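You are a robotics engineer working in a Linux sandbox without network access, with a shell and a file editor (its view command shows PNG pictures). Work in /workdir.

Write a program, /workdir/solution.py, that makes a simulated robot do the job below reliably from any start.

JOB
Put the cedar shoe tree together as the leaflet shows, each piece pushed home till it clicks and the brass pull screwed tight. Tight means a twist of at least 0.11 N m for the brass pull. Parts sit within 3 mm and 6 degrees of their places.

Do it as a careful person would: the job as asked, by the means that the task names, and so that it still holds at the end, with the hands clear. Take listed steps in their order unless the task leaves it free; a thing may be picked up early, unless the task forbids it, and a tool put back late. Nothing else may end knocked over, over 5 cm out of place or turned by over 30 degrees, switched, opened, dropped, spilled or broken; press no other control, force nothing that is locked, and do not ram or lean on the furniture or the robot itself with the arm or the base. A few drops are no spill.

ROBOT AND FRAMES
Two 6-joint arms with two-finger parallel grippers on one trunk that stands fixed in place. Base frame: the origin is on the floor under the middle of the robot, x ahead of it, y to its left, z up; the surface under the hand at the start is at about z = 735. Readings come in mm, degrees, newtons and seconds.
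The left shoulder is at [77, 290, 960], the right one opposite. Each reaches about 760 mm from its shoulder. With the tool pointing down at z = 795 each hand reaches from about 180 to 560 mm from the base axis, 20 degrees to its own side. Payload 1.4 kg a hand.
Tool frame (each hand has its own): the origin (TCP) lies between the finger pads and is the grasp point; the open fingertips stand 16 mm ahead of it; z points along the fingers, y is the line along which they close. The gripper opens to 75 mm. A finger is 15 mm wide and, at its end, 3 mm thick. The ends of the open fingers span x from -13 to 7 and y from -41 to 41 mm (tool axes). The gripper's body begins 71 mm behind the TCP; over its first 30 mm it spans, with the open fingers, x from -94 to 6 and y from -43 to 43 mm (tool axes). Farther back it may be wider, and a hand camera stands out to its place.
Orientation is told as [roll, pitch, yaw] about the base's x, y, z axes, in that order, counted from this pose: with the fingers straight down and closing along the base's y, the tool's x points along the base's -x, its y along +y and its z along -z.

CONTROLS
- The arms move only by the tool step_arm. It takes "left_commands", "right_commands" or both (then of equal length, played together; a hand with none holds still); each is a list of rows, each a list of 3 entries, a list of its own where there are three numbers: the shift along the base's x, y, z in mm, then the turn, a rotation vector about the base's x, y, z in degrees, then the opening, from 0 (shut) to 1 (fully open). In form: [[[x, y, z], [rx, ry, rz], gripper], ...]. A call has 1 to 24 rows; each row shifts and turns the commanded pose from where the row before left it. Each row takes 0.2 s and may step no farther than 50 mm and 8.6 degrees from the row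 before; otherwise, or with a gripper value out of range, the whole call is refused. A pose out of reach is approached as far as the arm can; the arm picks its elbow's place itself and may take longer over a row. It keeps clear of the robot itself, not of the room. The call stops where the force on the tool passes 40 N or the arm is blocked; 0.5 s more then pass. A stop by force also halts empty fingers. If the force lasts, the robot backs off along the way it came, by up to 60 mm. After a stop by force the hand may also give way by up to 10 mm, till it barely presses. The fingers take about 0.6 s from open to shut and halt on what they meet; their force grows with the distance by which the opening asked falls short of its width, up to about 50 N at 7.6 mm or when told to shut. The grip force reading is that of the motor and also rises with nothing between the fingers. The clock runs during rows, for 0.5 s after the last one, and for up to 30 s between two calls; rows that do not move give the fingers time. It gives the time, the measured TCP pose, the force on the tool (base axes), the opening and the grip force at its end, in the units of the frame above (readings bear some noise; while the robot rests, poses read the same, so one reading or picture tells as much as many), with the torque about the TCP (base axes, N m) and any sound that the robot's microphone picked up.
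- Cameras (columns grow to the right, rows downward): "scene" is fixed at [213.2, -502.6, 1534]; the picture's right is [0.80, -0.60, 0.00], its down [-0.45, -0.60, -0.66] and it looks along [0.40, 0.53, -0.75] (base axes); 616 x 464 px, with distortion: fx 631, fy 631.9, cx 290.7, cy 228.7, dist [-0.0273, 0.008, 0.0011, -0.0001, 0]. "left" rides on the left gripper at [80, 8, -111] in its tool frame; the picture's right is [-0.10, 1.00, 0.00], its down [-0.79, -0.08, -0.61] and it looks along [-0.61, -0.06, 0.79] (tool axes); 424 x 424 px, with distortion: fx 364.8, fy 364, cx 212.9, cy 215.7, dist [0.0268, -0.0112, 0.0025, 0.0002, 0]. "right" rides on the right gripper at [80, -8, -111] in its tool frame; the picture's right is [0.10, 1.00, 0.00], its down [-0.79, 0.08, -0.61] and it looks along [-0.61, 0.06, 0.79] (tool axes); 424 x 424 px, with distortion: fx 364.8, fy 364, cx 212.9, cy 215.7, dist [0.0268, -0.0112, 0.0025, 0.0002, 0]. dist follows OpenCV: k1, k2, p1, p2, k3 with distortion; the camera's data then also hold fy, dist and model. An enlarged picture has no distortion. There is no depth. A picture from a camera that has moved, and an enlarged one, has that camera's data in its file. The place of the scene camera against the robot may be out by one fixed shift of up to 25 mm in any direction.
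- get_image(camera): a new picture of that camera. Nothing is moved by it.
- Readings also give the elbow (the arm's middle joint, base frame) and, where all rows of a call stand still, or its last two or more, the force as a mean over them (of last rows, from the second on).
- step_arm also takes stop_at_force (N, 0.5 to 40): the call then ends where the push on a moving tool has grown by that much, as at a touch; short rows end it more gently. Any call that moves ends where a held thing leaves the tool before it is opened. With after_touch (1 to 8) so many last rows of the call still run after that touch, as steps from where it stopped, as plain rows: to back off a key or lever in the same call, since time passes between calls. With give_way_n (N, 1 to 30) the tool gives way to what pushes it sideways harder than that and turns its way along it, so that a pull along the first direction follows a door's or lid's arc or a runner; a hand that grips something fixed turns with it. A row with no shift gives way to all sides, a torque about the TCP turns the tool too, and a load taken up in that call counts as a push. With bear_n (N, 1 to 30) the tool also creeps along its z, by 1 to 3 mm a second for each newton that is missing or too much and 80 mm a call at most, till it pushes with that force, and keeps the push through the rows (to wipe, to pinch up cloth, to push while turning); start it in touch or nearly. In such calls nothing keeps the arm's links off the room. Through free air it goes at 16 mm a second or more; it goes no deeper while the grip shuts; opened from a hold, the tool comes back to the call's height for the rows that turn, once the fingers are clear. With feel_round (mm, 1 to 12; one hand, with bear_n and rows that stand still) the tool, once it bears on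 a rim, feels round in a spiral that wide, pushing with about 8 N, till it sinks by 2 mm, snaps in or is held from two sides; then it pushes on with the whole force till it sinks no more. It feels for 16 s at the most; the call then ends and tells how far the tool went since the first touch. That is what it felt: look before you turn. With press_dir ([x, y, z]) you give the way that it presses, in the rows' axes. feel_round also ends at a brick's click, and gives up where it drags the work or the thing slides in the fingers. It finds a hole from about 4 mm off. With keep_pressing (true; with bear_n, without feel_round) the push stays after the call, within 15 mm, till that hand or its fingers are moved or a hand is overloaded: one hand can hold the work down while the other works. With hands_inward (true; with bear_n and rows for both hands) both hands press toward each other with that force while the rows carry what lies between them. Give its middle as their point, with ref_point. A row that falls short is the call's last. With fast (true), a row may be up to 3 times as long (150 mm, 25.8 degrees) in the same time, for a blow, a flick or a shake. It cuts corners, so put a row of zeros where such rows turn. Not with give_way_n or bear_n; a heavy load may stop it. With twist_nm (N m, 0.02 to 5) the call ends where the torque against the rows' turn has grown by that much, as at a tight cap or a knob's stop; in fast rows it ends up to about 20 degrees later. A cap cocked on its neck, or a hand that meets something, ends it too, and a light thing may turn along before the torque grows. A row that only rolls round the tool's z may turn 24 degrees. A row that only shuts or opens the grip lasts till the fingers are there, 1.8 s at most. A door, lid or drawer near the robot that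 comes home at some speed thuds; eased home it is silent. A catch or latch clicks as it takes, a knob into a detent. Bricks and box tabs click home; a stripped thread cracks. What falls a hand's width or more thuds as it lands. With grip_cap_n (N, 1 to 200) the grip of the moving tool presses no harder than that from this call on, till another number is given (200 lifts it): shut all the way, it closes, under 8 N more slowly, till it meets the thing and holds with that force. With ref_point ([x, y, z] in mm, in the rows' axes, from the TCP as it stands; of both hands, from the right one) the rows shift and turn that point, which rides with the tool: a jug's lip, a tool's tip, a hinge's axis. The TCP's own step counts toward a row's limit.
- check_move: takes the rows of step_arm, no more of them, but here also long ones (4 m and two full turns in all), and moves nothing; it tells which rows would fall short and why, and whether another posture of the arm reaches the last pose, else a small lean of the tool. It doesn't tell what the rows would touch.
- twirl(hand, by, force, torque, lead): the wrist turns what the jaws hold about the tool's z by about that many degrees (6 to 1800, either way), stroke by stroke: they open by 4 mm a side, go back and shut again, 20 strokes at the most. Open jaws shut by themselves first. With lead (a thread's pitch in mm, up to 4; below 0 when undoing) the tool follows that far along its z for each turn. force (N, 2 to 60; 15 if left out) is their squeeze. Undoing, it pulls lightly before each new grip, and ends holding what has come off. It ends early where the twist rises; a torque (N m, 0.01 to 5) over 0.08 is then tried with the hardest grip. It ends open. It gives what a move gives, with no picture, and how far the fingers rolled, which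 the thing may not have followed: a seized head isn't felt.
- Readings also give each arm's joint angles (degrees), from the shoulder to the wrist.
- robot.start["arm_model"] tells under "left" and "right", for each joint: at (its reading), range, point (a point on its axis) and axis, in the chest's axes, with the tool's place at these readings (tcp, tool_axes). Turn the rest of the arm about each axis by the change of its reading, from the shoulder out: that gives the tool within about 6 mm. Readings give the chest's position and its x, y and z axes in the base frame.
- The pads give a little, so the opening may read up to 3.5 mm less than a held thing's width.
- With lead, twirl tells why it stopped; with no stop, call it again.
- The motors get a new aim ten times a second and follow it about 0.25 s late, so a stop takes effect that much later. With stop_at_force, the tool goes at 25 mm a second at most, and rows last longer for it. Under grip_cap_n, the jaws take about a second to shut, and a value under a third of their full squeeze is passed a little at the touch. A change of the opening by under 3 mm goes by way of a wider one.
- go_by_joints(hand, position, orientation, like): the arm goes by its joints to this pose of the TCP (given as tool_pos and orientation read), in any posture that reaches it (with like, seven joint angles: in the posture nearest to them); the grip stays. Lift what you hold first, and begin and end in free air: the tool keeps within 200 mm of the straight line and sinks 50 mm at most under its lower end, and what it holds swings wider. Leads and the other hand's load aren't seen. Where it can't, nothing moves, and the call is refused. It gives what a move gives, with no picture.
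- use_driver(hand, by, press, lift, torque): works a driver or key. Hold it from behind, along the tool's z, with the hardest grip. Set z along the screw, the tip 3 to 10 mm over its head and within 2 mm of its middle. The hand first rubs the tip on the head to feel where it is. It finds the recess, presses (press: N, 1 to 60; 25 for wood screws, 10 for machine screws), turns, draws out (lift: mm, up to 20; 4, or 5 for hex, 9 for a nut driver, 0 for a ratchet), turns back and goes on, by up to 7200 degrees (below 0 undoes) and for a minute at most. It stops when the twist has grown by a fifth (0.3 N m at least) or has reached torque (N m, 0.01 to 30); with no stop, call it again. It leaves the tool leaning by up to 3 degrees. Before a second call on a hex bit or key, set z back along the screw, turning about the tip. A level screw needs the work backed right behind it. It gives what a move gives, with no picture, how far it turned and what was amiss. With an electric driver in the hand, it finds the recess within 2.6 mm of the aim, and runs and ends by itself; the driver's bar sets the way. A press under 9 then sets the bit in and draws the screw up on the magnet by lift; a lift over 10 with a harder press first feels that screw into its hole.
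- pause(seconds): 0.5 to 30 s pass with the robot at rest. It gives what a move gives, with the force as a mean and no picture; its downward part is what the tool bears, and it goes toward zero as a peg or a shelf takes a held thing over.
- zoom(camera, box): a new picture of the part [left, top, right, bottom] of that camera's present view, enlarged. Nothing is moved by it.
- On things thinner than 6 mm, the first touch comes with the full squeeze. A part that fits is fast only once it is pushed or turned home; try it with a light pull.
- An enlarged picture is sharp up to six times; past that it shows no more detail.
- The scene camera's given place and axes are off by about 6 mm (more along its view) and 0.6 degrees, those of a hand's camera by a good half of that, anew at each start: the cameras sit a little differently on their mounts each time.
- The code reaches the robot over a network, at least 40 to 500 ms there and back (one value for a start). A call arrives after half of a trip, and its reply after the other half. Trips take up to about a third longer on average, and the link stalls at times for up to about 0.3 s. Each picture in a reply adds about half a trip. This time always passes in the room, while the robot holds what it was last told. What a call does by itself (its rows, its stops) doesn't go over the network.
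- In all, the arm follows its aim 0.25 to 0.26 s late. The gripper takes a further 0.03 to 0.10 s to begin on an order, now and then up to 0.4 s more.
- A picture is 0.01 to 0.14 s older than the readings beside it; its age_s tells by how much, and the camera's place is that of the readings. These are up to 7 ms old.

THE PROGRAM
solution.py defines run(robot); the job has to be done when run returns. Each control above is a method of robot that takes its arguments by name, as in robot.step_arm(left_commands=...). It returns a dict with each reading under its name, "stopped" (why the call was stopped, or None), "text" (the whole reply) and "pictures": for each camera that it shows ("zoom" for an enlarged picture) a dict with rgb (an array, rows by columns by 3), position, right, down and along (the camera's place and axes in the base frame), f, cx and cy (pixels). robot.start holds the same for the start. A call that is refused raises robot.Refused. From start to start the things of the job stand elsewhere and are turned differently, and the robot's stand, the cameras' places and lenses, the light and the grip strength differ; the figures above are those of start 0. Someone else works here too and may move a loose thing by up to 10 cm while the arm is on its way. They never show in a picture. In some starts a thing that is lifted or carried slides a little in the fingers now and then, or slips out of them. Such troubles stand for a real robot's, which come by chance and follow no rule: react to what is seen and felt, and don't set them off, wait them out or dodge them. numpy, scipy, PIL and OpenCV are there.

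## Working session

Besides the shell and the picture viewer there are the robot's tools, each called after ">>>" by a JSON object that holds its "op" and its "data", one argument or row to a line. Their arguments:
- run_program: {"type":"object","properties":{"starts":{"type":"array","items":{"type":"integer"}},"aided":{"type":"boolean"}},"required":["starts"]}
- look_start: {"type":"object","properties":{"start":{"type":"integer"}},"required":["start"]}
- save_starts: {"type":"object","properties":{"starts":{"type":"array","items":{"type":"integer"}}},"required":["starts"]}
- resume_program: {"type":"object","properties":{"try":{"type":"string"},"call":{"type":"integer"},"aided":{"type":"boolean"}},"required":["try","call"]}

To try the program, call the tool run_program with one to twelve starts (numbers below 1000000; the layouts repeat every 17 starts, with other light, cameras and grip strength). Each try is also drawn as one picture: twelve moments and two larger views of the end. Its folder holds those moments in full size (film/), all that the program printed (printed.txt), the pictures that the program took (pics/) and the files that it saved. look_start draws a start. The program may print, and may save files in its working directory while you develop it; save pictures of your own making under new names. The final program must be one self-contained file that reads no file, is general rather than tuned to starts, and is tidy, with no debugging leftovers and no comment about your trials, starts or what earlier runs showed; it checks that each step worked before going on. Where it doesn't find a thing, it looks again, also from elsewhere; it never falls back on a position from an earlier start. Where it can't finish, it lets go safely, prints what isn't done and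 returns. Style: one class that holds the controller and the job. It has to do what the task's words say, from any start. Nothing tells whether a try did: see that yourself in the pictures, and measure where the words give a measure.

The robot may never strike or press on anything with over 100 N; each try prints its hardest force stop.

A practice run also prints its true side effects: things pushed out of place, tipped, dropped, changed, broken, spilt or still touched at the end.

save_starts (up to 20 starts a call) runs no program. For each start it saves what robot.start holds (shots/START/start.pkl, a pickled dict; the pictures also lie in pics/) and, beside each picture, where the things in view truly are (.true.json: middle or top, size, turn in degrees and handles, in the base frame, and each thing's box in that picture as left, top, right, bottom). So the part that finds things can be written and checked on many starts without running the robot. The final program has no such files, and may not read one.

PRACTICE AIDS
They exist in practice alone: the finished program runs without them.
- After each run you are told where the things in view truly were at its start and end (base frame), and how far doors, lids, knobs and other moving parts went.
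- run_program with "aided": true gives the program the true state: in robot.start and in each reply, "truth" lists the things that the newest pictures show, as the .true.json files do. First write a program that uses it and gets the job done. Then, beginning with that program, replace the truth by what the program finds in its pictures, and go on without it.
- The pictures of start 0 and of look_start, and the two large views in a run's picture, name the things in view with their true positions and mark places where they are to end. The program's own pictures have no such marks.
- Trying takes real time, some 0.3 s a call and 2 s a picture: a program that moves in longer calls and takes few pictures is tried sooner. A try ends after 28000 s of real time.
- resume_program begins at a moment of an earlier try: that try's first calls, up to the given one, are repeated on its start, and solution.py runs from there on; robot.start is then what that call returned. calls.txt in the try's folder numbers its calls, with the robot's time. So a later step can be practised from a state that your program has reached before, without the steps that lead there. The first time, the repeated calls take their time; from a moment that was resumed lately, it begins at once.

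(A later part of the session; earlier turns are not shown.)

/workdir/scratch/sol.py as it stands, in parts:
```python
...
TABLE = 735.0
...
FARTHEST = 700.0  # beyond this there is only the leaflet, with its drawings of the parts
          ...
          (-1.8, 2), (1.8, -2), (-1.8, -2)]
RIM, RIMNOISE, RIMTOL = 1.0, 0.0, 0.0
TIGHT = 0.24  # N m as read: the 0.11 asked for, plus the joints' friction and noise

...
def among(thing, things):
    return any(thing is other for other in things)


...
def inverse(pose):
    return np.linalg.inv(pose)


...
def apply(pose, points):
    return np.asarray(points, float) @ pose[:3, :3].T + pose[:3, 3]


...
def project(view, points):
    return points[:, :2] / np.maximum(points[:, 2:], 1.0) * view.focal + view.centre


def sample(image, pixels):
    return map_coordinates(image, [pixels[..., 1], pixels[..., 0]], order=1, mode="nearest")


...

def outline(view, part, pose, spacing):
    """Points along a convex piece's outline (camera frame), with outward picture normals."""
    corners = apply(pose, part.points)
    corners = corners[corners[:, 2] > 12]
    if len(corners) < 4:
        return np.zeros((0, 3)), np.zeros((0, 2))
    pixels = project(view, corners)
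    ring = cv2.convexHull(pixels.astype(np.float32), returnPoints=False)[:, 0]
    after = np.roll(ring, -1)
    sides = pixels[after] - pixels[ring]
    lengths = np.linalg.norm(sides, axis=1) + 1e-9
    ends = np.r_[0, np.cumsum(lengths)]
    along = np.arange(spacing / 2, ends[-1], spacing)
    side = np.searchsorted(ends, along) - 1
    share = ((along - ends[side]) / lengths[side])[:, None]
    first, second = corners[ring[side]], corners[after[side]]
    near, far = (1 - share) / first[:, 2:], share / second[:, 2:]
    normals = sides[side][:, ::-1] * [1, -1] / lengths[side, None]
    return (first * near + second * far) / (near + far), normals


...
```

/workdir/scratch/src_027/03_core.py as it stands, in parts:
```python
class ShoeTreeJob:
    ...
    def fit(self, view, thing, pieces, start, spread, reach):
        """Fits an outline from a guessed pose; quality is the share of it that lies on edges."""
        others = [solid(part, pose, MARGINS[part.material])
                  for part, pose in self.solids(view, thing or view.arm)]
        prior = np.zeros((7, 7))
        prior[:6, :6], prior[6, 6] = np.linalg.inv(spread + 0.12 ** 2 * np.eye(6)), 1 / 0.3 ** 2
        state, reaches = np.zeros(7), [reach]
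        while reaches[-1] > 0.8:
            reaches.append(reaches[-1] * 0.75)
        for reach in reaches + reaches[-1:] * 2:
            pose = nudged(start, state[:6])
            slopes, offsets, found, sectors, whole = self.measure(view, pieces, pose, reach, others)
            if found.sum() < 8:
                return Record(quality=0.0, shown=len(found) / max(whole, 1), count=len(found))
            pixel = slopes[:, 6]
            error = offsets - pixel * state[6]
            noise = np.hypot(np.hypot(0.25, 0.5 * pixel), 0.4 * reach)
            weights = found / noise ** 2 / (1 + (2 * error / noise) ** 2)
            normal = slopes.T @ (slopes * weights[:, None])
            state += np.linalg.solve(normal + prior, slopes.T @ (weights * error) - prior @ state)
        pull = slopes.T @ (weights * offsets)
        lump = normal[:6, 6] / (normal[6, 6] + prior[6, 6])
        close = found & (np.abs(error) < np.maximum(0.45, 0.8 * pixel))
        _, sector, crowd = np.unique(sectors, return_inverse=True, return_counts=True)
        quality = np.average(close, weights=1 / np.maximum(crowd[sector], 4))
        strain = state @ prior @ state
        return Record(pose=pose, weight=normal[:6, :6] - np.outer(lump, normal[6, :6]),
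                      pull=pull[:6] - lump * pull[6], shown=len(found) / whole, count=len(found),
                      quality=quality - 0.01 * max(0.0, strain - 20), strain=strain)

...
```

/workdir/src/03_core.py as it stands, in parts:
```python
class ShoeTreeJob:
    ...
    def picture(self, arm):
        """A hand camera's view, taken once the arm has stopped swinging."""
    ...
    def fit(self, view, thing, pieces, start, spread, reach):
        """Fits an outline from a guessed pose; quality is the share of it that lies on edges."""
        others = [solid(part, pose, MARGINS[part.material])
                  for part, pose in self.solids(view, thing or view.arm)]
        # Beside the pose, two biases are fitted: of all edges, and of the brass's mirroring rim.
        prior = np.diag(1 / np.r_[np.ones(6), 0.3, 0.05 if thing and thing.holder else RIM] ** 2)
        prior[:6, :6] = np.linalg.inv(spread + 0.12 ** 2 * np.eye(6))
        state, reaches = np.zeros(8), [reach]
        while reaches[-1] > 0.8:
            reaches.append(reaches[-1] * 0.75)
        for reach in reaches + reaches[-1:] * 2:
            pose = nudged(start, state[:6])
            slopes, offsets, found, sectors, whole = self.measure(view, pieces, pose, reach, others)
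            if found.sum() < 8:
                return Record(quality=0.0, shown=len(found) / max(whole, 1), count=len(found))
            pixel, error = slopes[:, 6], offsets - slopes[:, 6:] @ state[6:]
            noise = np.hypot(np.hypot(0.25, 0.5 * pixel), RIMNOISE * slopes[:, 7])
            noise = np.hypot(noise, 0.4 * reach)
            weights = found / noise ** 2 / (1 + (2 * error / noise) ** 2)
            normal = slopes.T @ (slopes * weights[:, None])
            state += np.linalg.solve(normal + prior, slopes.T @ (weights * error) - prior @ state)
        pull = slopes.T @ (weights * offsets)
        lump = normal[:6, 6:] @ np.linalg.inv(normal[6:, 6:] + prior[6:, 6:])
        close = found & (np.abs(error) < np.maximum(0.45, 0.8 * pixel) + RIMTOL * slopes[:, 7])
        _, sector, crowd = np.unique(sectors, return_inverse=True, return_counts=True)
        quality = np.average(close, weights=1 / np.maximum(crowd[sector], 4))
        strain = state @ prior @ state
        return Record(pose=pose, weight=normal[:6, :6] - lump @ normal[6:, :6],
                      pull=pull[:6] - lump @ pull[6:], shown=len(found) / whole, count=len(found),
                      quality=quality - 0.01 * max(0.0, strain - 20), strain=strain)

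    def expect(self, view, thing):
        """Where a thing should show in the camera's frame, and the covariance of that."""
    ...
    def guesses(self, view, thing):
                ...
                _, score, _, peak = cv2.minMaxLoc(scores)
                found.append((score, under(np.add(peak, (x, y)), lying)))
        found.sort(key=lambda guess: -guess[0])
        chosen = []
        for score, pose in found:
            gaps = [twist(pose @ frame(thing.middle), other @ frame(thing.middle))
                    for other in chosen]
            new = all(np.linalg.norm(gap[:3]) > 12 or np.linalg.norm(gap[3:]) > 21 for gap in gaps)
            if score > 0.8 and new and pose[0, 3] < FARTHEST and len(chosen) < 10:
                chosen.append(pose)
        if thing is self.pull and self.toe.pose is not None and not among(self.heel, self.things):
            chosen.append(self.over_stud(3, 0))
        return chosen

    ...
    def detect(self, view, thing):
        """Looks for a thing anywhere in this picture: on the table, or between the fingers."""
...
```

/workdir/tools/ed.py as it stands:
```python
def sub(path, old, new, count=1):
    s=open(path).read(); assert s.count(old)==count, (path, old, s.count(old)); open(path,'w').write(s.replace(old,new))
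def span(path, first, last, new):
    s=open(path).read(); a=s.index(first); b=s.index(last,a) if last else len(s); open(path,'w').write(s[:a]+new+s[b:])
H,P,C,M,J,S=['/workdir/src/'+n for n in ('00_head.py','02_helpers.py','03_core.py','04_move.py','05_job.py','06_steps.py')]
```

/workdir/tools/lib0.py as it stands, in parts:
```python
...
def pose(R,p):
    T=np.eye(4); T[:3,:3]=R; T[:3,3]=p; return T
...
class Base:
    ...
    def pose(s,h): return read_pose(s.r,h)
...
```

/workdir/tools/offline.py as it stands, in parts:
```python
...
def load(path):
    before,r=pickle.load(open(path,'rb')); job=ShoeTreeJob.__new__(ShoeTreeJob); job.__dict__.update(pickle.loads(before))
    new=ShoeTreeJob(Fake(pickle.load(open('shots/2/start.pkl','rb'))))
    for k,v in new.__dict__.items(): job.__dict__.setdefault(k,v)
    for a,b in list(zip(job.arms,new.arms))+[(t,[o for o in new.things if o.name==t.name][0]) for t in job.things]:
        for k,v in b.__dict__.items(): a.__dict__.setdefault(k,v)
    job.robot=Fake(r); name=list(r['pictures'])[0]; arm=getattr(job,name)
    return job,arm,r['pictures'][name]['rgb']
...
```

```bash
cd /workdir && cat > scratch/e5.py <<'E'
import sys; sys.path.insert(0,'tools')
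from ed import *
sub(C,'''            if score > 0.8 and new and pose[0, 3] < FARTHEST and len(chosen) < 10:
                chosen.append(pose)
''','''            if score > 0.8 and new and pose[0, 3] < FARTHEST and len(chosen) < 10:
                chosen.append(pose)
        if among(thing, self.tubes):
            chosen = [pose for pose in chosen if borne(view, pose, inverse(camera))]
''')
sub(P,'def outline(','''def borne(view, tube, to_camera):
    """Whether what shows beside a tube goes with its height: bare table, or the tube rest."""
    beside = apply(to_camera @ tube, list(product(range(-30, 31, 10), (-10, 10), [0])))
    bare = sample(view.bare.astype(np.float32), project(view, beside)).mean()
    return bare < 0.75 if tube[2, 3] > TABLE + 10 else bare > 0.35


def outline(''')
E
python3 scratch/e5.py; python3 scratch/t30.py "[(1,0,0),(1,0,0.7),(1,1,0.7)]"; cat > scratch/t32.py <<'E'
__import__('sys').path.insert(0,'tools')
from offline import *
import glob,re
# first detections from lookouts, and tubes on the table
orig=sol.borne
def spy(view,tube,back):
    beside=apply(back@tube,list(product(range(-30,31,10),(-10,10),[0]))); out.append((int(tube[2,3]),round(float(sample(view.bare.astype(np.float32),project(view,beside)).mean()),2))); return orig(view,tube,back)
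sol.borne=spy
F=[f for d in sorted(glob.glob('runs/027_*')) for f in sorted(glob.glob(d+'/v00[2-6].pkl'))]+['runs/027_start25/v%03d.pkl'%n for n in(126,129,131,179,181,201,204,222)]
for p in F:
    job,arm,rgb=load(p); view=job.picture(arm); out=[]; res=[]
    for t in job.tubes:
        if among(t,job.things): t.pose=None
    for t in job.tubes:
        if among(t,job.things): job.detect(view,t); res.append(None if t.pose is None else t.pose[:3,3].round().astype(int).tolist())
    print(p[5:],res,out[:4])
E
python3 scratch/t32.py
```

```text
40
(1, 0, 0) rest q [0.0, 0.66, 0.74, 0.84, 0.92] table q [0.0, 0.0, 0.0, 0.0, 0.0] score diff [0.0, 162.13, 171.27, 181.58, 189.36] track [0.2, 0.53, 0.63, 0.8, 0.89]
(1, 0, 0.7) rest q [0.0, 0.69, 0.81, 0.89, 0.98] table q [0.0, 0.0, 0.0, 0.0, 0.0] score diff [0.0, 167.23, 177.54, 185.39, 194.23] track [0.2, 0.55, 0.64, 0.83, 0.91]
(1, 1, 0.7) rest q [0.0, 0.69, 0.81, 0.9, 0.97] table q [0.0, 0.0, 0.0, 0.0, 0.0] score diff [0.0, 167.23, 177.68, 186.96, 194.13] track [0.2, 0.59, 0.64, 0.83, 0.93]
027_start17/v003.pkl [None, None] [(739, 0.27), (753, 0.29), (739, 0.14), (753, 0.21)]
027_start17/v005.pkl [[418, 27, 753], [389, 48, 753]] [(739, 0.0), (753, 0.0), (739, 0.5), (753, 0.5)]
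027_start18/v003.pkl [[379, -5, 753], None] [(739, 0.3), (753, 0.32)]
027_start18/v005.pkl [[409, -21, 753], [359, -14, 753]] [(739, 0.35), (739, 0.11), (753, 0.19), (753, 0.38)]
027_start21/v003.pkl [[538, 78, 753], None] [(739, 0.0), (753, 0.14)]
027_start21/v005.pkl [[562, 59, 753], [523, 66, 753]] [(739, 0.0), (753, 0.0), (739, 0.28), (753, 0.44)]
027_start25/v003.pkl [[476, -96, 753], [515, -109, 753]] [(739, 0.0), (753, 0.0), (739, 0.48), (753, 0.5)]
027_start25/v005.pkl [None, None] [(753, 0.23), (739, 0.19), (739, 0.21), (753, 0.23)]
027_start26/v003.pkl [None, None] [(739, 0.36), (753, 0.4), (739, 0.36), (753, 0.4)]
027_start26/v005.pkl [[437, 57, 753], [401, 63, 753]] [(739, 0.0), (753, 0.0), (739, 0.41), (753, 0.46)]
027_start29/v003.pkl [[486, 22, 753], [529, 58, 740]] [(739, 0.14), (753, 0.14), (739, 0.26), (739, 0.54)]
027_start29/v005.pkl [None, None] [(753, 0.0), (739, 0.0), (739, 0.42), (753, 0.48)]
027_start30/v002.pkl [[511, -45, 753], [561, -31, 740]] [(739, 0.06), (753, 0.07), (739, 0.36), (753, 0.15)]
027_start30/v004.pkl [[526, -21, 753], [490, -32, 753]] [(739, 0.07), (753, 0.02), (739, 0.51), (753, 0.54)]
027_start31/v003.pkl [[407, 25, 753], [445, 38, 753]] [(739, 0.43), (753, 0.43), (739, 0.0), (753, 0.0)]
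027_start31/v005.pkl [[440, 30, 753], [401, 15, 753]] [(739, 0.45), (739, 0.13), (753, 0.37), (753, 0.13)]
027_start44/v003.pkl [[378, -45, 753], [343, -45, 753]] [(739, 0.36), (753, 0.41), (739, 0.0), (753, 0.0)]
027_start44/v005.pkl [[355, -59, 753], [314, -59, 753]] [(739, 0.07), (753, 0.16), (739, 0.0), (753, 0.0)]
027_start49/v003.pkl [[394, -23, 753], [360, -19, 753]] [(739, 0.37), (753, 0.41), (739, 0.0), (753, 0.0)]
027_start49/v005.pkl [[371, -28, 753], [333, -31, 753]] [(739, 0.0), (739, 0.33), (753, 0.49), (753, 0.14)]
027_start5/v003.pkl [[414, 11, 753], [384, -9, 753]] [(739, 0.0), (753, 0.0), (739, 0.44), (753, 0.44)]
027_start5/v005.pkl [[377, -21, 753], [411, -1, 753]] [(739, 0.0), (739, 0.0), (753, 0.14), (753, 0.06)]
027_start50/v003.pkl [[392, -16, 753], [426, -14, 753]] [(753, 0.43), (739, 0.43), (739, 0.0), (753, 0.0)]
027_start50/v005.pkl [None, None] [(739, 0.0), (753, 0.0), (739, 0.13), (753, 0.21)]
027_start25/v126.pkl [[515, -129, 753], [503, -100, 740]] [(739, 0.0), (753, 0.1), (739, 0.57), (753, 0.57)]
027_start25/v129.pkl [[475, -93, 740], None] [(739, 0.57), (739, 0.07), (753, 0.21), (753, 0.64)]
027_start25/v131.pkl [[500, -77, 753], [508, -120, 753]] [(739, 0.0), (753, 0.14), (739, 0.7), (753, 0.64)]
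027_start25/v179.pkl [[502, -100, 740]] [(739, 0.57), (753, 0.57)]
027_start25/v181.pkl [[502, -99, 740]] [(739, 0.57), (753, 0.64), (753, 0.57), (739, 0.5)]
027_start25/v201.pkl [[483, -91, 740]] [(739, 1.0), (753, 1.0)]
027_start25/v204.pkl [[485, -90, 740]] [(739, 1.0), (753, 1.0), (753, 1.0)]
027_start25/v222.pkl [[482, -92, 740]] [(739, 1.0), (753, 1.0)]
```

```bash
cd /workdir && cat > scratch/e6.py <<'E'
import sys; sys.path.insert(0,'tools')
from ed import *
sub(C,'''        if among(thing, self.tubes):
            chosen = [pose for pose in chosen if borne(view, pose, inverse(camera))]
''','')
span(P,'def borne(','def outline(','''def bare_beside(view, tube):
    """The share of bare table in what shows on both sides of a tube (camera frame)."""
    beside = apply(tube, list(product(range(-30, 31, 6), (-10, 10), [0])))
    return sample(view.bare.astype(np.float32), project(view, beside)).mean()


''')
sub(C,'''        strain = state @ prior @ state
''','''        strain = state @ prior @ state
        if among(thing, self.tubes) and not thing.holder:
            # Its outline hardly tells a tube on the rest from one on the table; the ground does.
            raised = np.sign(thing.pose[2, 3] - TABLE - 10)
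            quality -= 2 * max(0.0, raised * (bare_beside(view, pose) - 0.55))
''')
sub(C,'''            noise = np.hypot(np.hypot(0.25, 0.5 * pixel), RIMNOISE * slopes[:, 7])
            noise = np.hypot(noise, 0.4 * reach)
''','''            noise = np.hypot(np.hypot(0.25, 0.5 * pixel), 0.4 * reach)
''')
sub(C,'RIMTOL * slopes','0.7 * slopes')
sub(C,'thing.holder else RIM]','thing.holder else 1.0]')
sub(H,'RIM, RIMNOISE, RIMTOL = 1.0, 0.0, 0.0\n','')
E
python3 scratch/e6.py; python3 scratch/t30.py "[(1,0,0)]"; sed -i '/^orig=sol.borne/,/^sol.borne=spy/d' scratch/t32.py; python3 scratch/t32.py | awk '{printf "%s | ", $0} NR%2==0{print ""}' | sed 's/ \[\]//g'; cat scratch/t22.py | head -30
```

```text
40
(1, 0, 0) rest q [0.0, 0.69, 0.81, 0.89, 0.98] table q [0.0, 0.0, 0.0, 0.0, 0.0] score diff [0.0, 163.42, 176.27, 183.8, 194.23] track [-0.33, 0.53, 0.64, 0.83, 0.91]
027_start17/v003.pkl [None, None] | 027_start17/v005.pkl [[418, 27, 753], [389, 48, 753]] | 
027_start18/v003.pkl [[379, -5, 753], None] | 027_start18/v005.pkl [[409, -21, 753], [359, -14, 753]] | 
027_start21/v003.pkl [[538, 78, 753], None] | 027_start21/v005.pkl [[562, 59, 753], [523, 66, 753]] | 
027_start25/v003.pkl [[476, -96, 753], [515, -109, 753]] | 027_start25/v005.pkl [None, None] | 
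027_start26/v003.pkl [[462, 83, 753], None] | 027_start26/v005.pkl [[437, 57, 753], [401, 63, 753]] | 
027_start29/v003.pkl [[486, 22, 753], [529, 58, 740]] | 027_start29/v005.pkl [None, None] | 
027_start30/v002.pkl [[511, -45, 753], [547, -39, 753]] | 027_start30/v004.pkl [[526, -21, 753], [490, -32, 753]] | 
027_start31/v003.pkl [[407, 25, 753], [445, 38, 753]] | 027_start31/v005.pkl [[440, 30, 753], [401, 15, 753]] | 
027_start44/v003.pkl [[378, -45, 753], [343, -45, 753]] | 027_start44/v005.pkl [[355, -59, 753], [314, -59, 753]] | 
027_start49/v003.pkl [[394, -23, 753], [360, -19, 753]] | 027_start49/v005.pkl [[371, -28, 753], [333, -31, 753]] | 
027_start5/v003.pkl [[381, -11, 753], [418, 14, 753]] | 027_start5/v005.pkl [[377, -21, 753], [411, -1, 753]] | 
027_start50/v003.pkl [[392, -16, 753], [426, -14, 753]] | 027_start50/v005.pkl [[418, -50, 753], None] | 
027_start25/v126.pkl [[515, -129, 753], [503, -100, 740]] | 027_start25/v129.pkl [[475, -93, 740], [487, -118, 753]] | 
027_start25/v131.pkl [[508, -121, 753], [495, -92, 740]] | 027_start25/v179.pkl [[502, -100, 740]] | 
027_start25/v181.pkl [[502, -99, 740]] | 027_start25/v201.pkl [[483, -91, 740]] | 
027_start25/v204.pkl [[485, -90, 740]] | 027_start25/v222.pkl [[482, -92, 740]] | 
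import sys,glob; sys.path.insert(0,'tools')
from offline import *
crops=[[],[]]
for d in sorted(glob.glob('runs/026_start*')):
    st=int(d.split('start')[1]); T={}
    for c in('scene','left','right'):
        for t in json.load(open(f'shots/{st%17}/pics/000_{c}.true.json'))['things']: T[t['name']]=t
    fs=sorted(glob.glob(d+'/v*.pkl')); fs=fs[:3]+([f for f in fs if 276<=int(f[-7:-4])<=304] if st==25 else [])
    for f in fs:
        job,arm,rgb=load(f); view=job.picture(arm); pull=job.pull; pull.pose=None; pull.holder=None
        res={}
        for pose in job.guesses(view,pull):
            pull.pose=pose; job.doubt(pull,6,8,afresh=True); fit=job.fit(view,pull,pull.pieces,*job.expect(view,pull),5.0)
            if fit.quality<0.5: continue
            W=job.camera(view)@fit.pose; c=apply(W,pull.middle)
            name=min(T,key=lambda n:np.linalg.norm(np.array(T[n]['centre'][:2])-c[:2]))
            if np.linalg.norm(np.array(T[name]['centre'][:2])-c[:2])>45: name='?'
            k=(name,'up' if pose[2,2]>.9 else 'fallen')
            if k not in res or res[k][0]<fit.quality: res[k]=(round(fit.quality,2),round(fit.strain,1),round(fit.shown,2),project(view,apply(fit.pose,[pull.middle]))[0],int(fit.pose[2,3]))
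        print(f[5:],{k:(float(v[0]),float(v[1]),float(v[2]),v[4]) for k,v in res.items()})
        for name in('brass pull','knurled nut'):
            v=[v for k,v in res.items() if k[0]==name]
            if v: crops[name!='brass pull'].append(cv2.resize(cv2.getRectSubPix(np.ascontiguousarray(rgb[...,::-1]),(56,56),tuple(v[0][3])),(140,140),interpolation=cv2.INTER_CUBIC))
rows=[]
for c in crops:
    c=c[:24]; c+=[np.zeros((140,140,3),np.uint8)]*(24-len(c)); rows+=[np.hstack(c[:12]),np.hstack(c[12:])]
cv2.imwrite('scratch/a.png',np.vstack(rows))
```

```bash
cd /workdir && ls && wc -l src/* && cat tools/build.sh && cat src/00_head.py && cat src/02_helpers.py
```

```text
pics
runs
scratch
shots
solution.py
src
start0
tools
   104 src/00_head.py
   248 src/02_helpers.py
   389 src/03_core.py
   177 src/04_move.py
   248 src/05_job.py
   338 src/06_steps.py
    97 src/dev.py
    34 src/shapes.txt
     8 src/x1.py
    13 src/x10.py
    19 src/x11.py
    27 src/x12.py
    32 src/x13.py
    24 src/x2.py
    18 src/x3.py
    20 src/x4.py
    18 src/x5.py
    34 src/x6.py
    21 src/x7.py
    58 src/x8.py
    17 src/x9.py
    22 src/xf.py
    33 src/xlib.py
  1999 total
#!/bin/sh
# usage: build.sh [dev files...]  -> solution.py
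cd /workdir
cat src/00_head.py src/shapes.txt src/02_helpers.py src/03_core.py src/04_move.py src/05_job.py src/06_steps.py "$@" > ${OUT:-solution.py}
"""Puts the cedar shoe tree together: side wing, two tubes, heel block, brass pull.

The arms are soft and their readings are some degrees off, so every part is located by fitting
its outline in the hand cameras' pictures. One Kalman filter holds the parts' poses, the arms'
joint offsets and the cameras' mounts. Lengths are in mm, angles in degrees, forces in N.
"""
from functools import partial
from itertools import product
from types import SimpleNamespace as Record

import cv2
import numpy as np
from scipy.ndimage import gaussian_filter1d, map_coordinates
from scipy.spatial import ConvexHull, KDTree
from scipy.spatial.transform import Rotation

TABLE = 735.0
FULL_GAP = 75.0
DOWN = np.diag([-1.0, 1.0, -1.0, 1.0])
JOINTS = [0, 1, 3, 4, 5, 6]
STIFFNESS = np.array([80.0, 80.0, 80.0, 10.0, 10.0, 10.0])  # N m per radian
FRICTION = np.array([0.18, 0.35, 0.25, 0.2, 0.15, 0.2])  # lag of a moving joint
LEEWAY = np.array([[6, 6, 22, 8, 8, 9], [6, 6, 10, 8, 8, 9]]).T  # kept from the joints' limits

# A finger's sections in the tool frame: z, front x, back x, inner y, outer y.
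FINGER = np.array([[16, 3.5, -3.3, 0, 2.5], [15.3, 6.4, -5.3, 0, 2.7], [0, 6.5, -18.7, 0, 4],
                   [-12, 6.3, -29.6, 0.9, 7.7], [-20, 6.9, -34.8, 0.9, 10.5],
                   [-35, 6.8, -49.7, 1.7, 16.9], [-60, 7, -92, 1.5, 27]])
# The gripper's body and its camera: half the width, and the corners' x and z.
HAND = [(45, [(-64, -45), (-94, -62), (-94, -100), (-45, -160), (8, -160), (8, -45)]),
        (20, [(8, -100), (97, -98), (100, -120), (8, -160)])]
STRETCHED = 50  # with its elbow bent less than this, an arm swings easily
SHELF = (185.0, 915.0)  # front and top of the robot's own shelf
# How far beyond its outline a solid of each kind is taken to hide edges.
MARGINS = {"wood": 1.2, "brass": 1.2, "dark": 0.7, "hole": 2.5}

# Spots on the table to look at, and where a hand hovers to see what it is about to grip.
LOOKOUTS = [("right", (490, -180)), ("left", (460, 80)), ("right", (480, -400)),
            ("right", (590, -50)), ("right", (650, -290)), ("left", (570, 150)),
            ("right", (370, -80)), ("left", (360, 60)), ("right", (350, -300)),
            ("left", (450, 260)), ("left", (290, 260)), ("left", (270, 90)),
            ("right", (270, -100))]
HOVER = (25, 0, -95)
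NEAR = 480  # up to here the arms are steady enough to join parts
FARTHEST = 700.0  # beyond this there is only the leaflet, with its drawings of the parts
# Spots of the table that are checked for other things before a part is put down.
CELLS = np.array(list(product(range(220, 560, 8), range(-440, 441, 8), [TABLE])))

# Where the parts belong in the toe's frame, and how deep a tube sits in a block.
WING_SEAT = (0, -0.8, 0)
TUBE_SEATS = [(-35.5, 1, 14), (-35.5, 1, 36)]
HEEL_SEAT = (-68.5, -2.2, 0)
PULL_SEAT = (-90.5, -2.2, 50)
SOCKET = 20.0
# Aims tried one after another at a hole: across the camera's view, and along it.
SEARCH = [(0, 0), (0, 1.8), (0, -1.8), (1.8, 0), (-1.8, 0), (0, 3.6), (0, -3.6), (1.8, 2),
          (-1.8, 2), (1.8, -2), (-1.8, -2)]
TIGHT = 0.24  # N m as read: the 0.11 asked for, plus the joints' friction and noise

# How a part is gripped: fingertips' place in its frame, the hand's yaws and leans (the first is
# best), its largest roll, turns of the part that leave its shape alone, how far back the fingers
# clear it, their gap round it, its width, the squeeze.
TOE_GRIP = Record(tip=(37, 11.5, 6), yaws=(180, 174, 186), leans=(22, 16, 10), roll=24, turns=[0],
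                  clearance=55, gap=75, width=51, force=40)
PAIR_GRIP = Record(tip=(5, -5, 6), yaws=[180], leans=(20, 14, 26), roll=4, turns=[0],
                   clearance=60, gap=75, width=68, force=40)
WING_GRIP = Record(tip=(36, -28.5, 5), yaws=(180, 174, 168, 162, 186, 192), leans=(20, 15, 10),
                   roll=20, turns=[0], clearance=55, gap=35, width=24, force=35)
TUBE_GRIP = Record(tip=(-8, 0, -8), yaws=(0, 6, -6), leans=(20, 16), roll=24, turns=(0, 180),
                   clearance=40, gap=30, width=8, force=45)
HEEL_GRIP = Record(tip=(-20, 0, 12), yaws=(0, 6, -6, 12, -12), leans=(16, 12, 8), roll=20,
                   turns=[0], clearance=60, gap=72, width=52, force=40)
FETCH_GRIP = Record(tip=(2, 0, 9), yaws=[0], leans=(30, 35), roll=0, turns=(20, 0, 40, 60, 80, -20),
                    clearance=45, gap=46, width=24, force=35)
SCREW_GRIP = Record(tip=(0, 0, 8), yaws=[0], leans=[0], roll=0, turns=(-30, -60, 0, -90),
                    clearance=45, gap=46, width=24, force=35)
# For a pull that lies on its side: two grips that can stand it up, and one that can only move it.
RIGHTING_GRIPS = [Record(tip=(4.7, 0, 13.5), yaws=[yaw], leans=[lean], roll=0, turns=[0],
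                         clearance=45, gap=46, width=24, force=35)
                  for yaw, lean in ((180, -32), (0, 42))]
SHIFTING_GRIPS = [Record(tip=(8.5, 0, 17), yaws=[yaw], leans=leans, roll=0, turns=[0],
                         clearance=45, gap=46, width=24, force=35)
                  for yaw, leans in ((180, (-64, -49)), (0, (84, 99)))]
# The parted fingertips, just above the toe's front, before they hold it down.
STEADY_GRIP = Record(tip=(90, 0, 31), yaws=(180, 170, 190), leans=(38, 34), roll=0, turns=[0],
                     clearance=50, gap=26)

# What a piece of work needs round a part: free areas (x from, x to, y from, y to) and hand poses
# within reach (arm, fingertips, yaw, lean).
WING_WORK = Record(areas=[(-25, 120, -74, 44)],
                   poses=[("right", (36, -52, 13), 180, 20), ("right", (42, -66, 5), 180, 20),
                          ("right", (5, -5, 6), 180, 20), ("right", (37, 11.5, 6), 180, 22),
                          ("right", (65, -5, 87), 180, 20)])
REAR_WORK = Record(areas=[(-10, 120, -46, 42), (-195, 0, -20, 20), (-175, -60, -44, 40)],
                   poses=[("right", (90, 0, 23), 180, 38), ("right", (168, 0, 90), 180, 38),
                          ("right", (5, -5, 6), 180, 20), ("left", (-25, 1, 72), 0, 20),
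                          ("left", (-135, 1, 75), 0, 20), ("left", (-43, 1, 6), 0, 20),
                          ("left", (-135, -2, 8), 0, 16), ("left", (-90, -2, 58), -20, 0),
                          ("left", (-90, -2, 90), 30, 0), ("left", (-90, -2, 58), 60, 0)])
# The part of the tube rest that lies under one tube.
BED = [[x, y, 4] for x in range(-44, 45, 11) for y in (-17, 0, 17)]

# Corners of the wooden parts. Toe and wing share a frame: x runs from the rear face to the tip.
# The heel's x points out of its drilled face. All stand on z = 0.

Trouble = RuntimeError


def among(thing, things):
    return any(thing is other for other in things)


def frame(shift=(0, 0, 0), turn=(0, 0, 0)):
    """A pose from a position and a rotation vector."""
    pose = np.eye(4)
    pose[:3, :3] = cv2.Rodrigues(np.radians(np.asarray(turn, float)))[0]
    pose[:3, 3] = shift
    return pose


def inverse(pose):
    return np.linalg.inv(pose)


def rotvec(matrix):
    return Rotation.from_matrix(matrix[:3, :3]).as_rotvec(degrees=True)


def twist(start, end):
    """Shift and turn from one pose to another, in the first one's axes."""
    step = inverse(start) @ end
    return np.r_[step[:3, 3], rotvec(step)]


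def stride(start, end):
    """Shift and turn from one pose to another, in the base's axes."""
    return np.r_[end[:3, 3] - start[:3, 3], rotvec(end[:3, :3] @ start[:3, :3].T)]


def nudged(pose, step):
    return pose @ frame(step[:3], step[3:])


def shifted(pose, shift):
    return frame(shift) @ pose


def between(start, end, share):
    step = stride(start, end) * share
    pose = frame(turn=step[3:]) @ start
    pose[:3, 3] = start[:3, 3] + step[:3]
    return pose


def apply(pose, points):
    return np.asarray(points, float) @ pose[:3, :3].T + pose[:3, 3]


def heading(pose):
    return np.degrees(np.arctan2(pose[1, 0], pose[0, 0]))


def on_table(x, y, yaw):
    return frame((x, y, TABLE), (0, 0, yaw))


def paced(start, goals, speed):
    """Poses a row apart on straight lines through the goals, slower at both ends."""
    poses = [start]
    for goal in goals:
        first, step = poses[-1], stride(poses[-1], goal)
        length = max(np.linalg.norm(step[:3]), 6 * np.linalg.norm(step[3:]))
        if length > 0.01:
            shares = np.linspace(0, 1, 2 + int(length / speed))[1:]
            poses += [between(first, goal, share) for share in shares]
    if len(poses) == 1:
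        return poses
    while np.linalg.norm(stride(*poses[-2:])) > 10:
        poses.insert(-1, between(*poses[-2:], 0.55))
    if np.linalg.norm(stride(*poses[:2])) > 20:
        poses.insert(1, between(*poses[:2], 0.35))
    return poses[1:]


def room(site, areas, points):
    """How far each point stays from these areas round a site."""
    x, y, _ = apply(inverse(site), points).T
    return np.min([np.max([x0 - x, x - x1, y0 - y, y - y1], 0) for x0, x1, y0, y1 in areas], 0)


def hand_pose(tip, yaw, lean=0.0, roll=0.0):
    """The tool with its fingertips at tip, its body toward yaw, leaning to its camera's side."""
    return (frame(tip, (0, 0, yaw)) @ frame(turn=(roll, 0, 0)) @ frame(turn=(0, -lean, 0))
            @ DOWN @ frame((0, 0, -16)))


def piece(points, material, axis=(0, 0, 1)):
    """A convex solid with its corners, its bounding planes and, if it is round, its axis."""
    hull = ConvexHull(points)
    planes = np.unique(hull.equations.round(4), axis=0)
    return Record(points=np.asarray(points, float)[hull.vertices], planes=planes,
                  material=material, axis=np.array(axis, float))


def carved(corners):
    return piece([[float(v) for v in c.split(",")] for c in corners.split()], "wood")


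def turned(profile, pose=np.eye(4), material="brass"):
    """A round piece from (z, radius) pairs."""
    angles = np.radians(np.arange(0, 360, 15))
    rings = [np.c_[r * np.cos(angles), r * np.sin(angles), z + 0 * angles] for z, r in profile]
    return piece(apply(pose, np.vstack(rings)), material, pose[:3, 2])


def placed(part, pose):
    return piece(apply(pose, part.points), part.material, pose[:3, :3] @ part.axis)


def gripper_pieces(gap):
    """Both fingertips first, then the rest of the fingers and the body."""
    levels = [np.array([[x, y + gap / 2, z] for x in (front, back) for y in (inner, outer)])
              for z, front, back, inner, outer in FINGER]
    spans = [levels[:3]] + [levels[i:i + 2] for i in range(2, len(levels) - 1)]
    fingers = [piece(np.vstack(span) * [1, side, 1], "dark") for span in spans for side in (1, -1)]
    body = [[x, y, z] for x in (-94, 8) for y in (-80, 80) for z in (-100, -58)]
    return fingers + [piece(body, "dark")]


def forward(arm, q):
    """Tool pose and Jacobian (per degree) at these joint angles."""
    pose, axes, points = np.eye(4), [], []
    for axis, point, angle in zip(arm.axes, arm.points, q - arm.zero):
        axes.append(pose[:3, :3] @ axis)
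        points.append(apply(pose, point))
        joint = frame(turn=axis * angle)
        joint[:3, 3] = point - joint[:3, :3] @ point
        pose = pose @ joint
    pose = pose @ arm.zero_pose
    axes = np.array(axes)
    return pose, np.vstack([np.radians(np.cross(axes, pose[:3, 3] - points)).T, axes.T])


def joints_for(arm, goal, q, margin=0.0):
    """Joint angles near q that give this tool pose, and by how much they miss it."""
    weight = np.array([1, 1, 1, 4, 4, 4.0])
    for _ in range(40):
        pose, jacobian = forward(arm, q)
        miss = stride(pose, goal) * weight
        if np.abs(miss).max() < 0.01:
            break
        jacobian = jacobian * weight[:, None]
        step = np.linalg.solve(jacobian.T @ jacobian + 0.03 * np.eye(6), jacobian.T @ miss)
        step *= min(1.0, 20 / np.abs(step).max())
        q = np.clip(q + step, *(arm.limits + margin * np.array([1, -1])).T)
    return q, np.linalg.norm(miss)


def camera_pose(picture):
    axes = np.transpose([picture["right"], picture["down"], picture["along"]])
    return frame(picture["position"], rotvec(axes))


def project(view, points):
    return points[:, :2] / np.maximum(points[:, 2:], 1.0) * view.focal + view.centre


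def sample(image, pixels):
    return map_coordinates(image, [pixels[..., 1], pixels[..., 0]], order=1, mode="nearest")


def colour_maps(view, rgb, table):
    """Per material: a signal that falls across its edge, where it is, and where it is not."""
    red, green, blue = (rgb * table[1] / table).transpose(2, 0, 1)
    r, g, b = ((cv2.GaussianBlur(rgb, (0, 0), 0.8) + 6) / table).transpose(2, 0, 1)
    ruddy, yellow = np.log(r / g), np.log(g / b)
    view.signal = {"wood": red - green, "brass": green - 0.4 * red - 0.9 * blue,
                   "dark": -0.5 * red, "hole": -0.5 * red}
    view.patch = {"wood": (ruddy > 0.22) & (yellow < 0.55), "brass": yellow > 0.48}
    view.inside = {"wood": view.patch["wood"], "brass": view.patch["brass"] | (b < 0.55),
                   "dark": (r < 0.55) & (ruddy < 0.2), "hole": r < 0.35}
    view.outside = {"wood": (ruddy < 0.12) & (yellow < 0.25), "dark": r > 0.55,
                    "brass": (yellow < 0.42) | (ruddy > 0.3), "hole": (ruddy > 0.22) & (r > 0.2)}
    view.murky = (g < 0.36) & (ruddy < 0.15) & (yellow < 0.25)
    view.bare = (g > 0.36) & (np.abs(ruddy) < 0.12) & (np.abs(yellow) < 0.25)


def bare_beside(view, tube):
    """The share of bare table in what shows on both sides of a tube (camera frame)."""
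    beside = apply(tube, list(product(range(-30, 31, 6), (-10, 10), [0])))
    return sample(view.bare.astype(np.float32), project(view, beside)).mean()


def outline(view, part, pose, spacing):
    """Points along a convex piece's outline (camera frame), with outward picture normals."""
    corners = apply(pose, part.points)
    corners = corners[corners[:, 2] > 12]
    if len(corners) < 4:
        return np.zeros((0, 3)), np.zeros((0, 2))
    pixels = project(view, corners)
    ring = cv2.convexHull(pixels.astype(np.float32), returnPoints=False)[:, 0]
    after = np.roll(ring, -1)
    sides = pixels[after] - pixels[ring]
    lengths = np.linalg.norm(sides, axis=1) + 1e-9
    ends = np.r_[0, np.cumsum(lengths)]
    along = np.arange(spacing / 2, ends[-1], spacing)
    side = np.searchsorted(ends, along) - 1
    share = ((along - ends[side]) / lengths[side])[:, None]
    first, second = corners[ring[side]], corners[after[side]]
    near, far = (1 - share) / first[:, 2:], share / second[:, 2:]
    normals = sides[side][:, ::-1] * [1, -1] / lengths[side, None]
    return (first * near + second * far) / (near + far), normals


def covered(points, material, solids):
    """Which outline points lie behind a solid, or before brass, a hole or their own material."""
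    hidden = np.zeros(len(points), bool)
    for kind, planes in solids:
        slope = points @ planes[:, :3].T
        cut = -planes[:, 3] / np.where(np.abs(slope) < 1e-9, 1e-9, slope)
        enter = np.where(slope < 0, cut, 0).max(1)
        leave = np.where(slope > 0, cut, np.inf).min(1)
        hidden |= (enter < leave) & ((enter < 1) | (kind in (material, "brass", "hole")))
    return hidden


def solid(part, pose, margin):
    planes = part.planes @ inverse(pose)
    planes[:, 3] -= margin
    return part.material, planes


def glancing_rim(part, rays, outward):
    """Width of the rim in which polished brass mirrors its background and so seems to end."""
    slant = 1 - (rays @ part.axis) ** 2 / (rays ** 2).sum(1) + 1e-6
    sideways = np.clip(1 - (outward @ part.axis) ** 2 / slant, 0, 1)
    return 0.11 * (part.material == "brass") * sideways / np.maximum(slant, 0.15)


def find_edges(view, pixels, normals, material, reach):
    """Distance along each normal to the material's edge, and whether there is one."""
    steps = np.arange(-reach - 3, reach + 3.01, 0.5)
    track = pixels[:, None] + normals[:, None] * steps[None, :, None]
    fall = -gaussian_filter1d(sample(view.signal[material], track), 1.6, axis=1, order=1)
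    column, row = np.clip(track.round().astype(int), 0, view.size - 1).transpose(2, 0, 1)
    inside, outside = view.inside[material][row, column], view.outside[material][row, column]
    fitting = (inside[:, :-12] | inside[:, 2:-10]) & (outside[:, 12:] | outside[:, 10:-2])
    score = fall[:, 6:-6] * fitting * np.exp(-0.5 * (steps[6:-6] / reach) ** 2)
    best, index = score.argmax(1) + 6, np.arange(len(pixels))
    before, peak, after = fall[index, best - 1], fall[index, best], fall[index, best + 1]
    fine = np.clip(0.5 * (before - after) / np.minimum(before - 2 * peak + after, -1e-9), -1, 1)
    return steps[best] + 0.5 * fine, score.max(1) > 0.5
```

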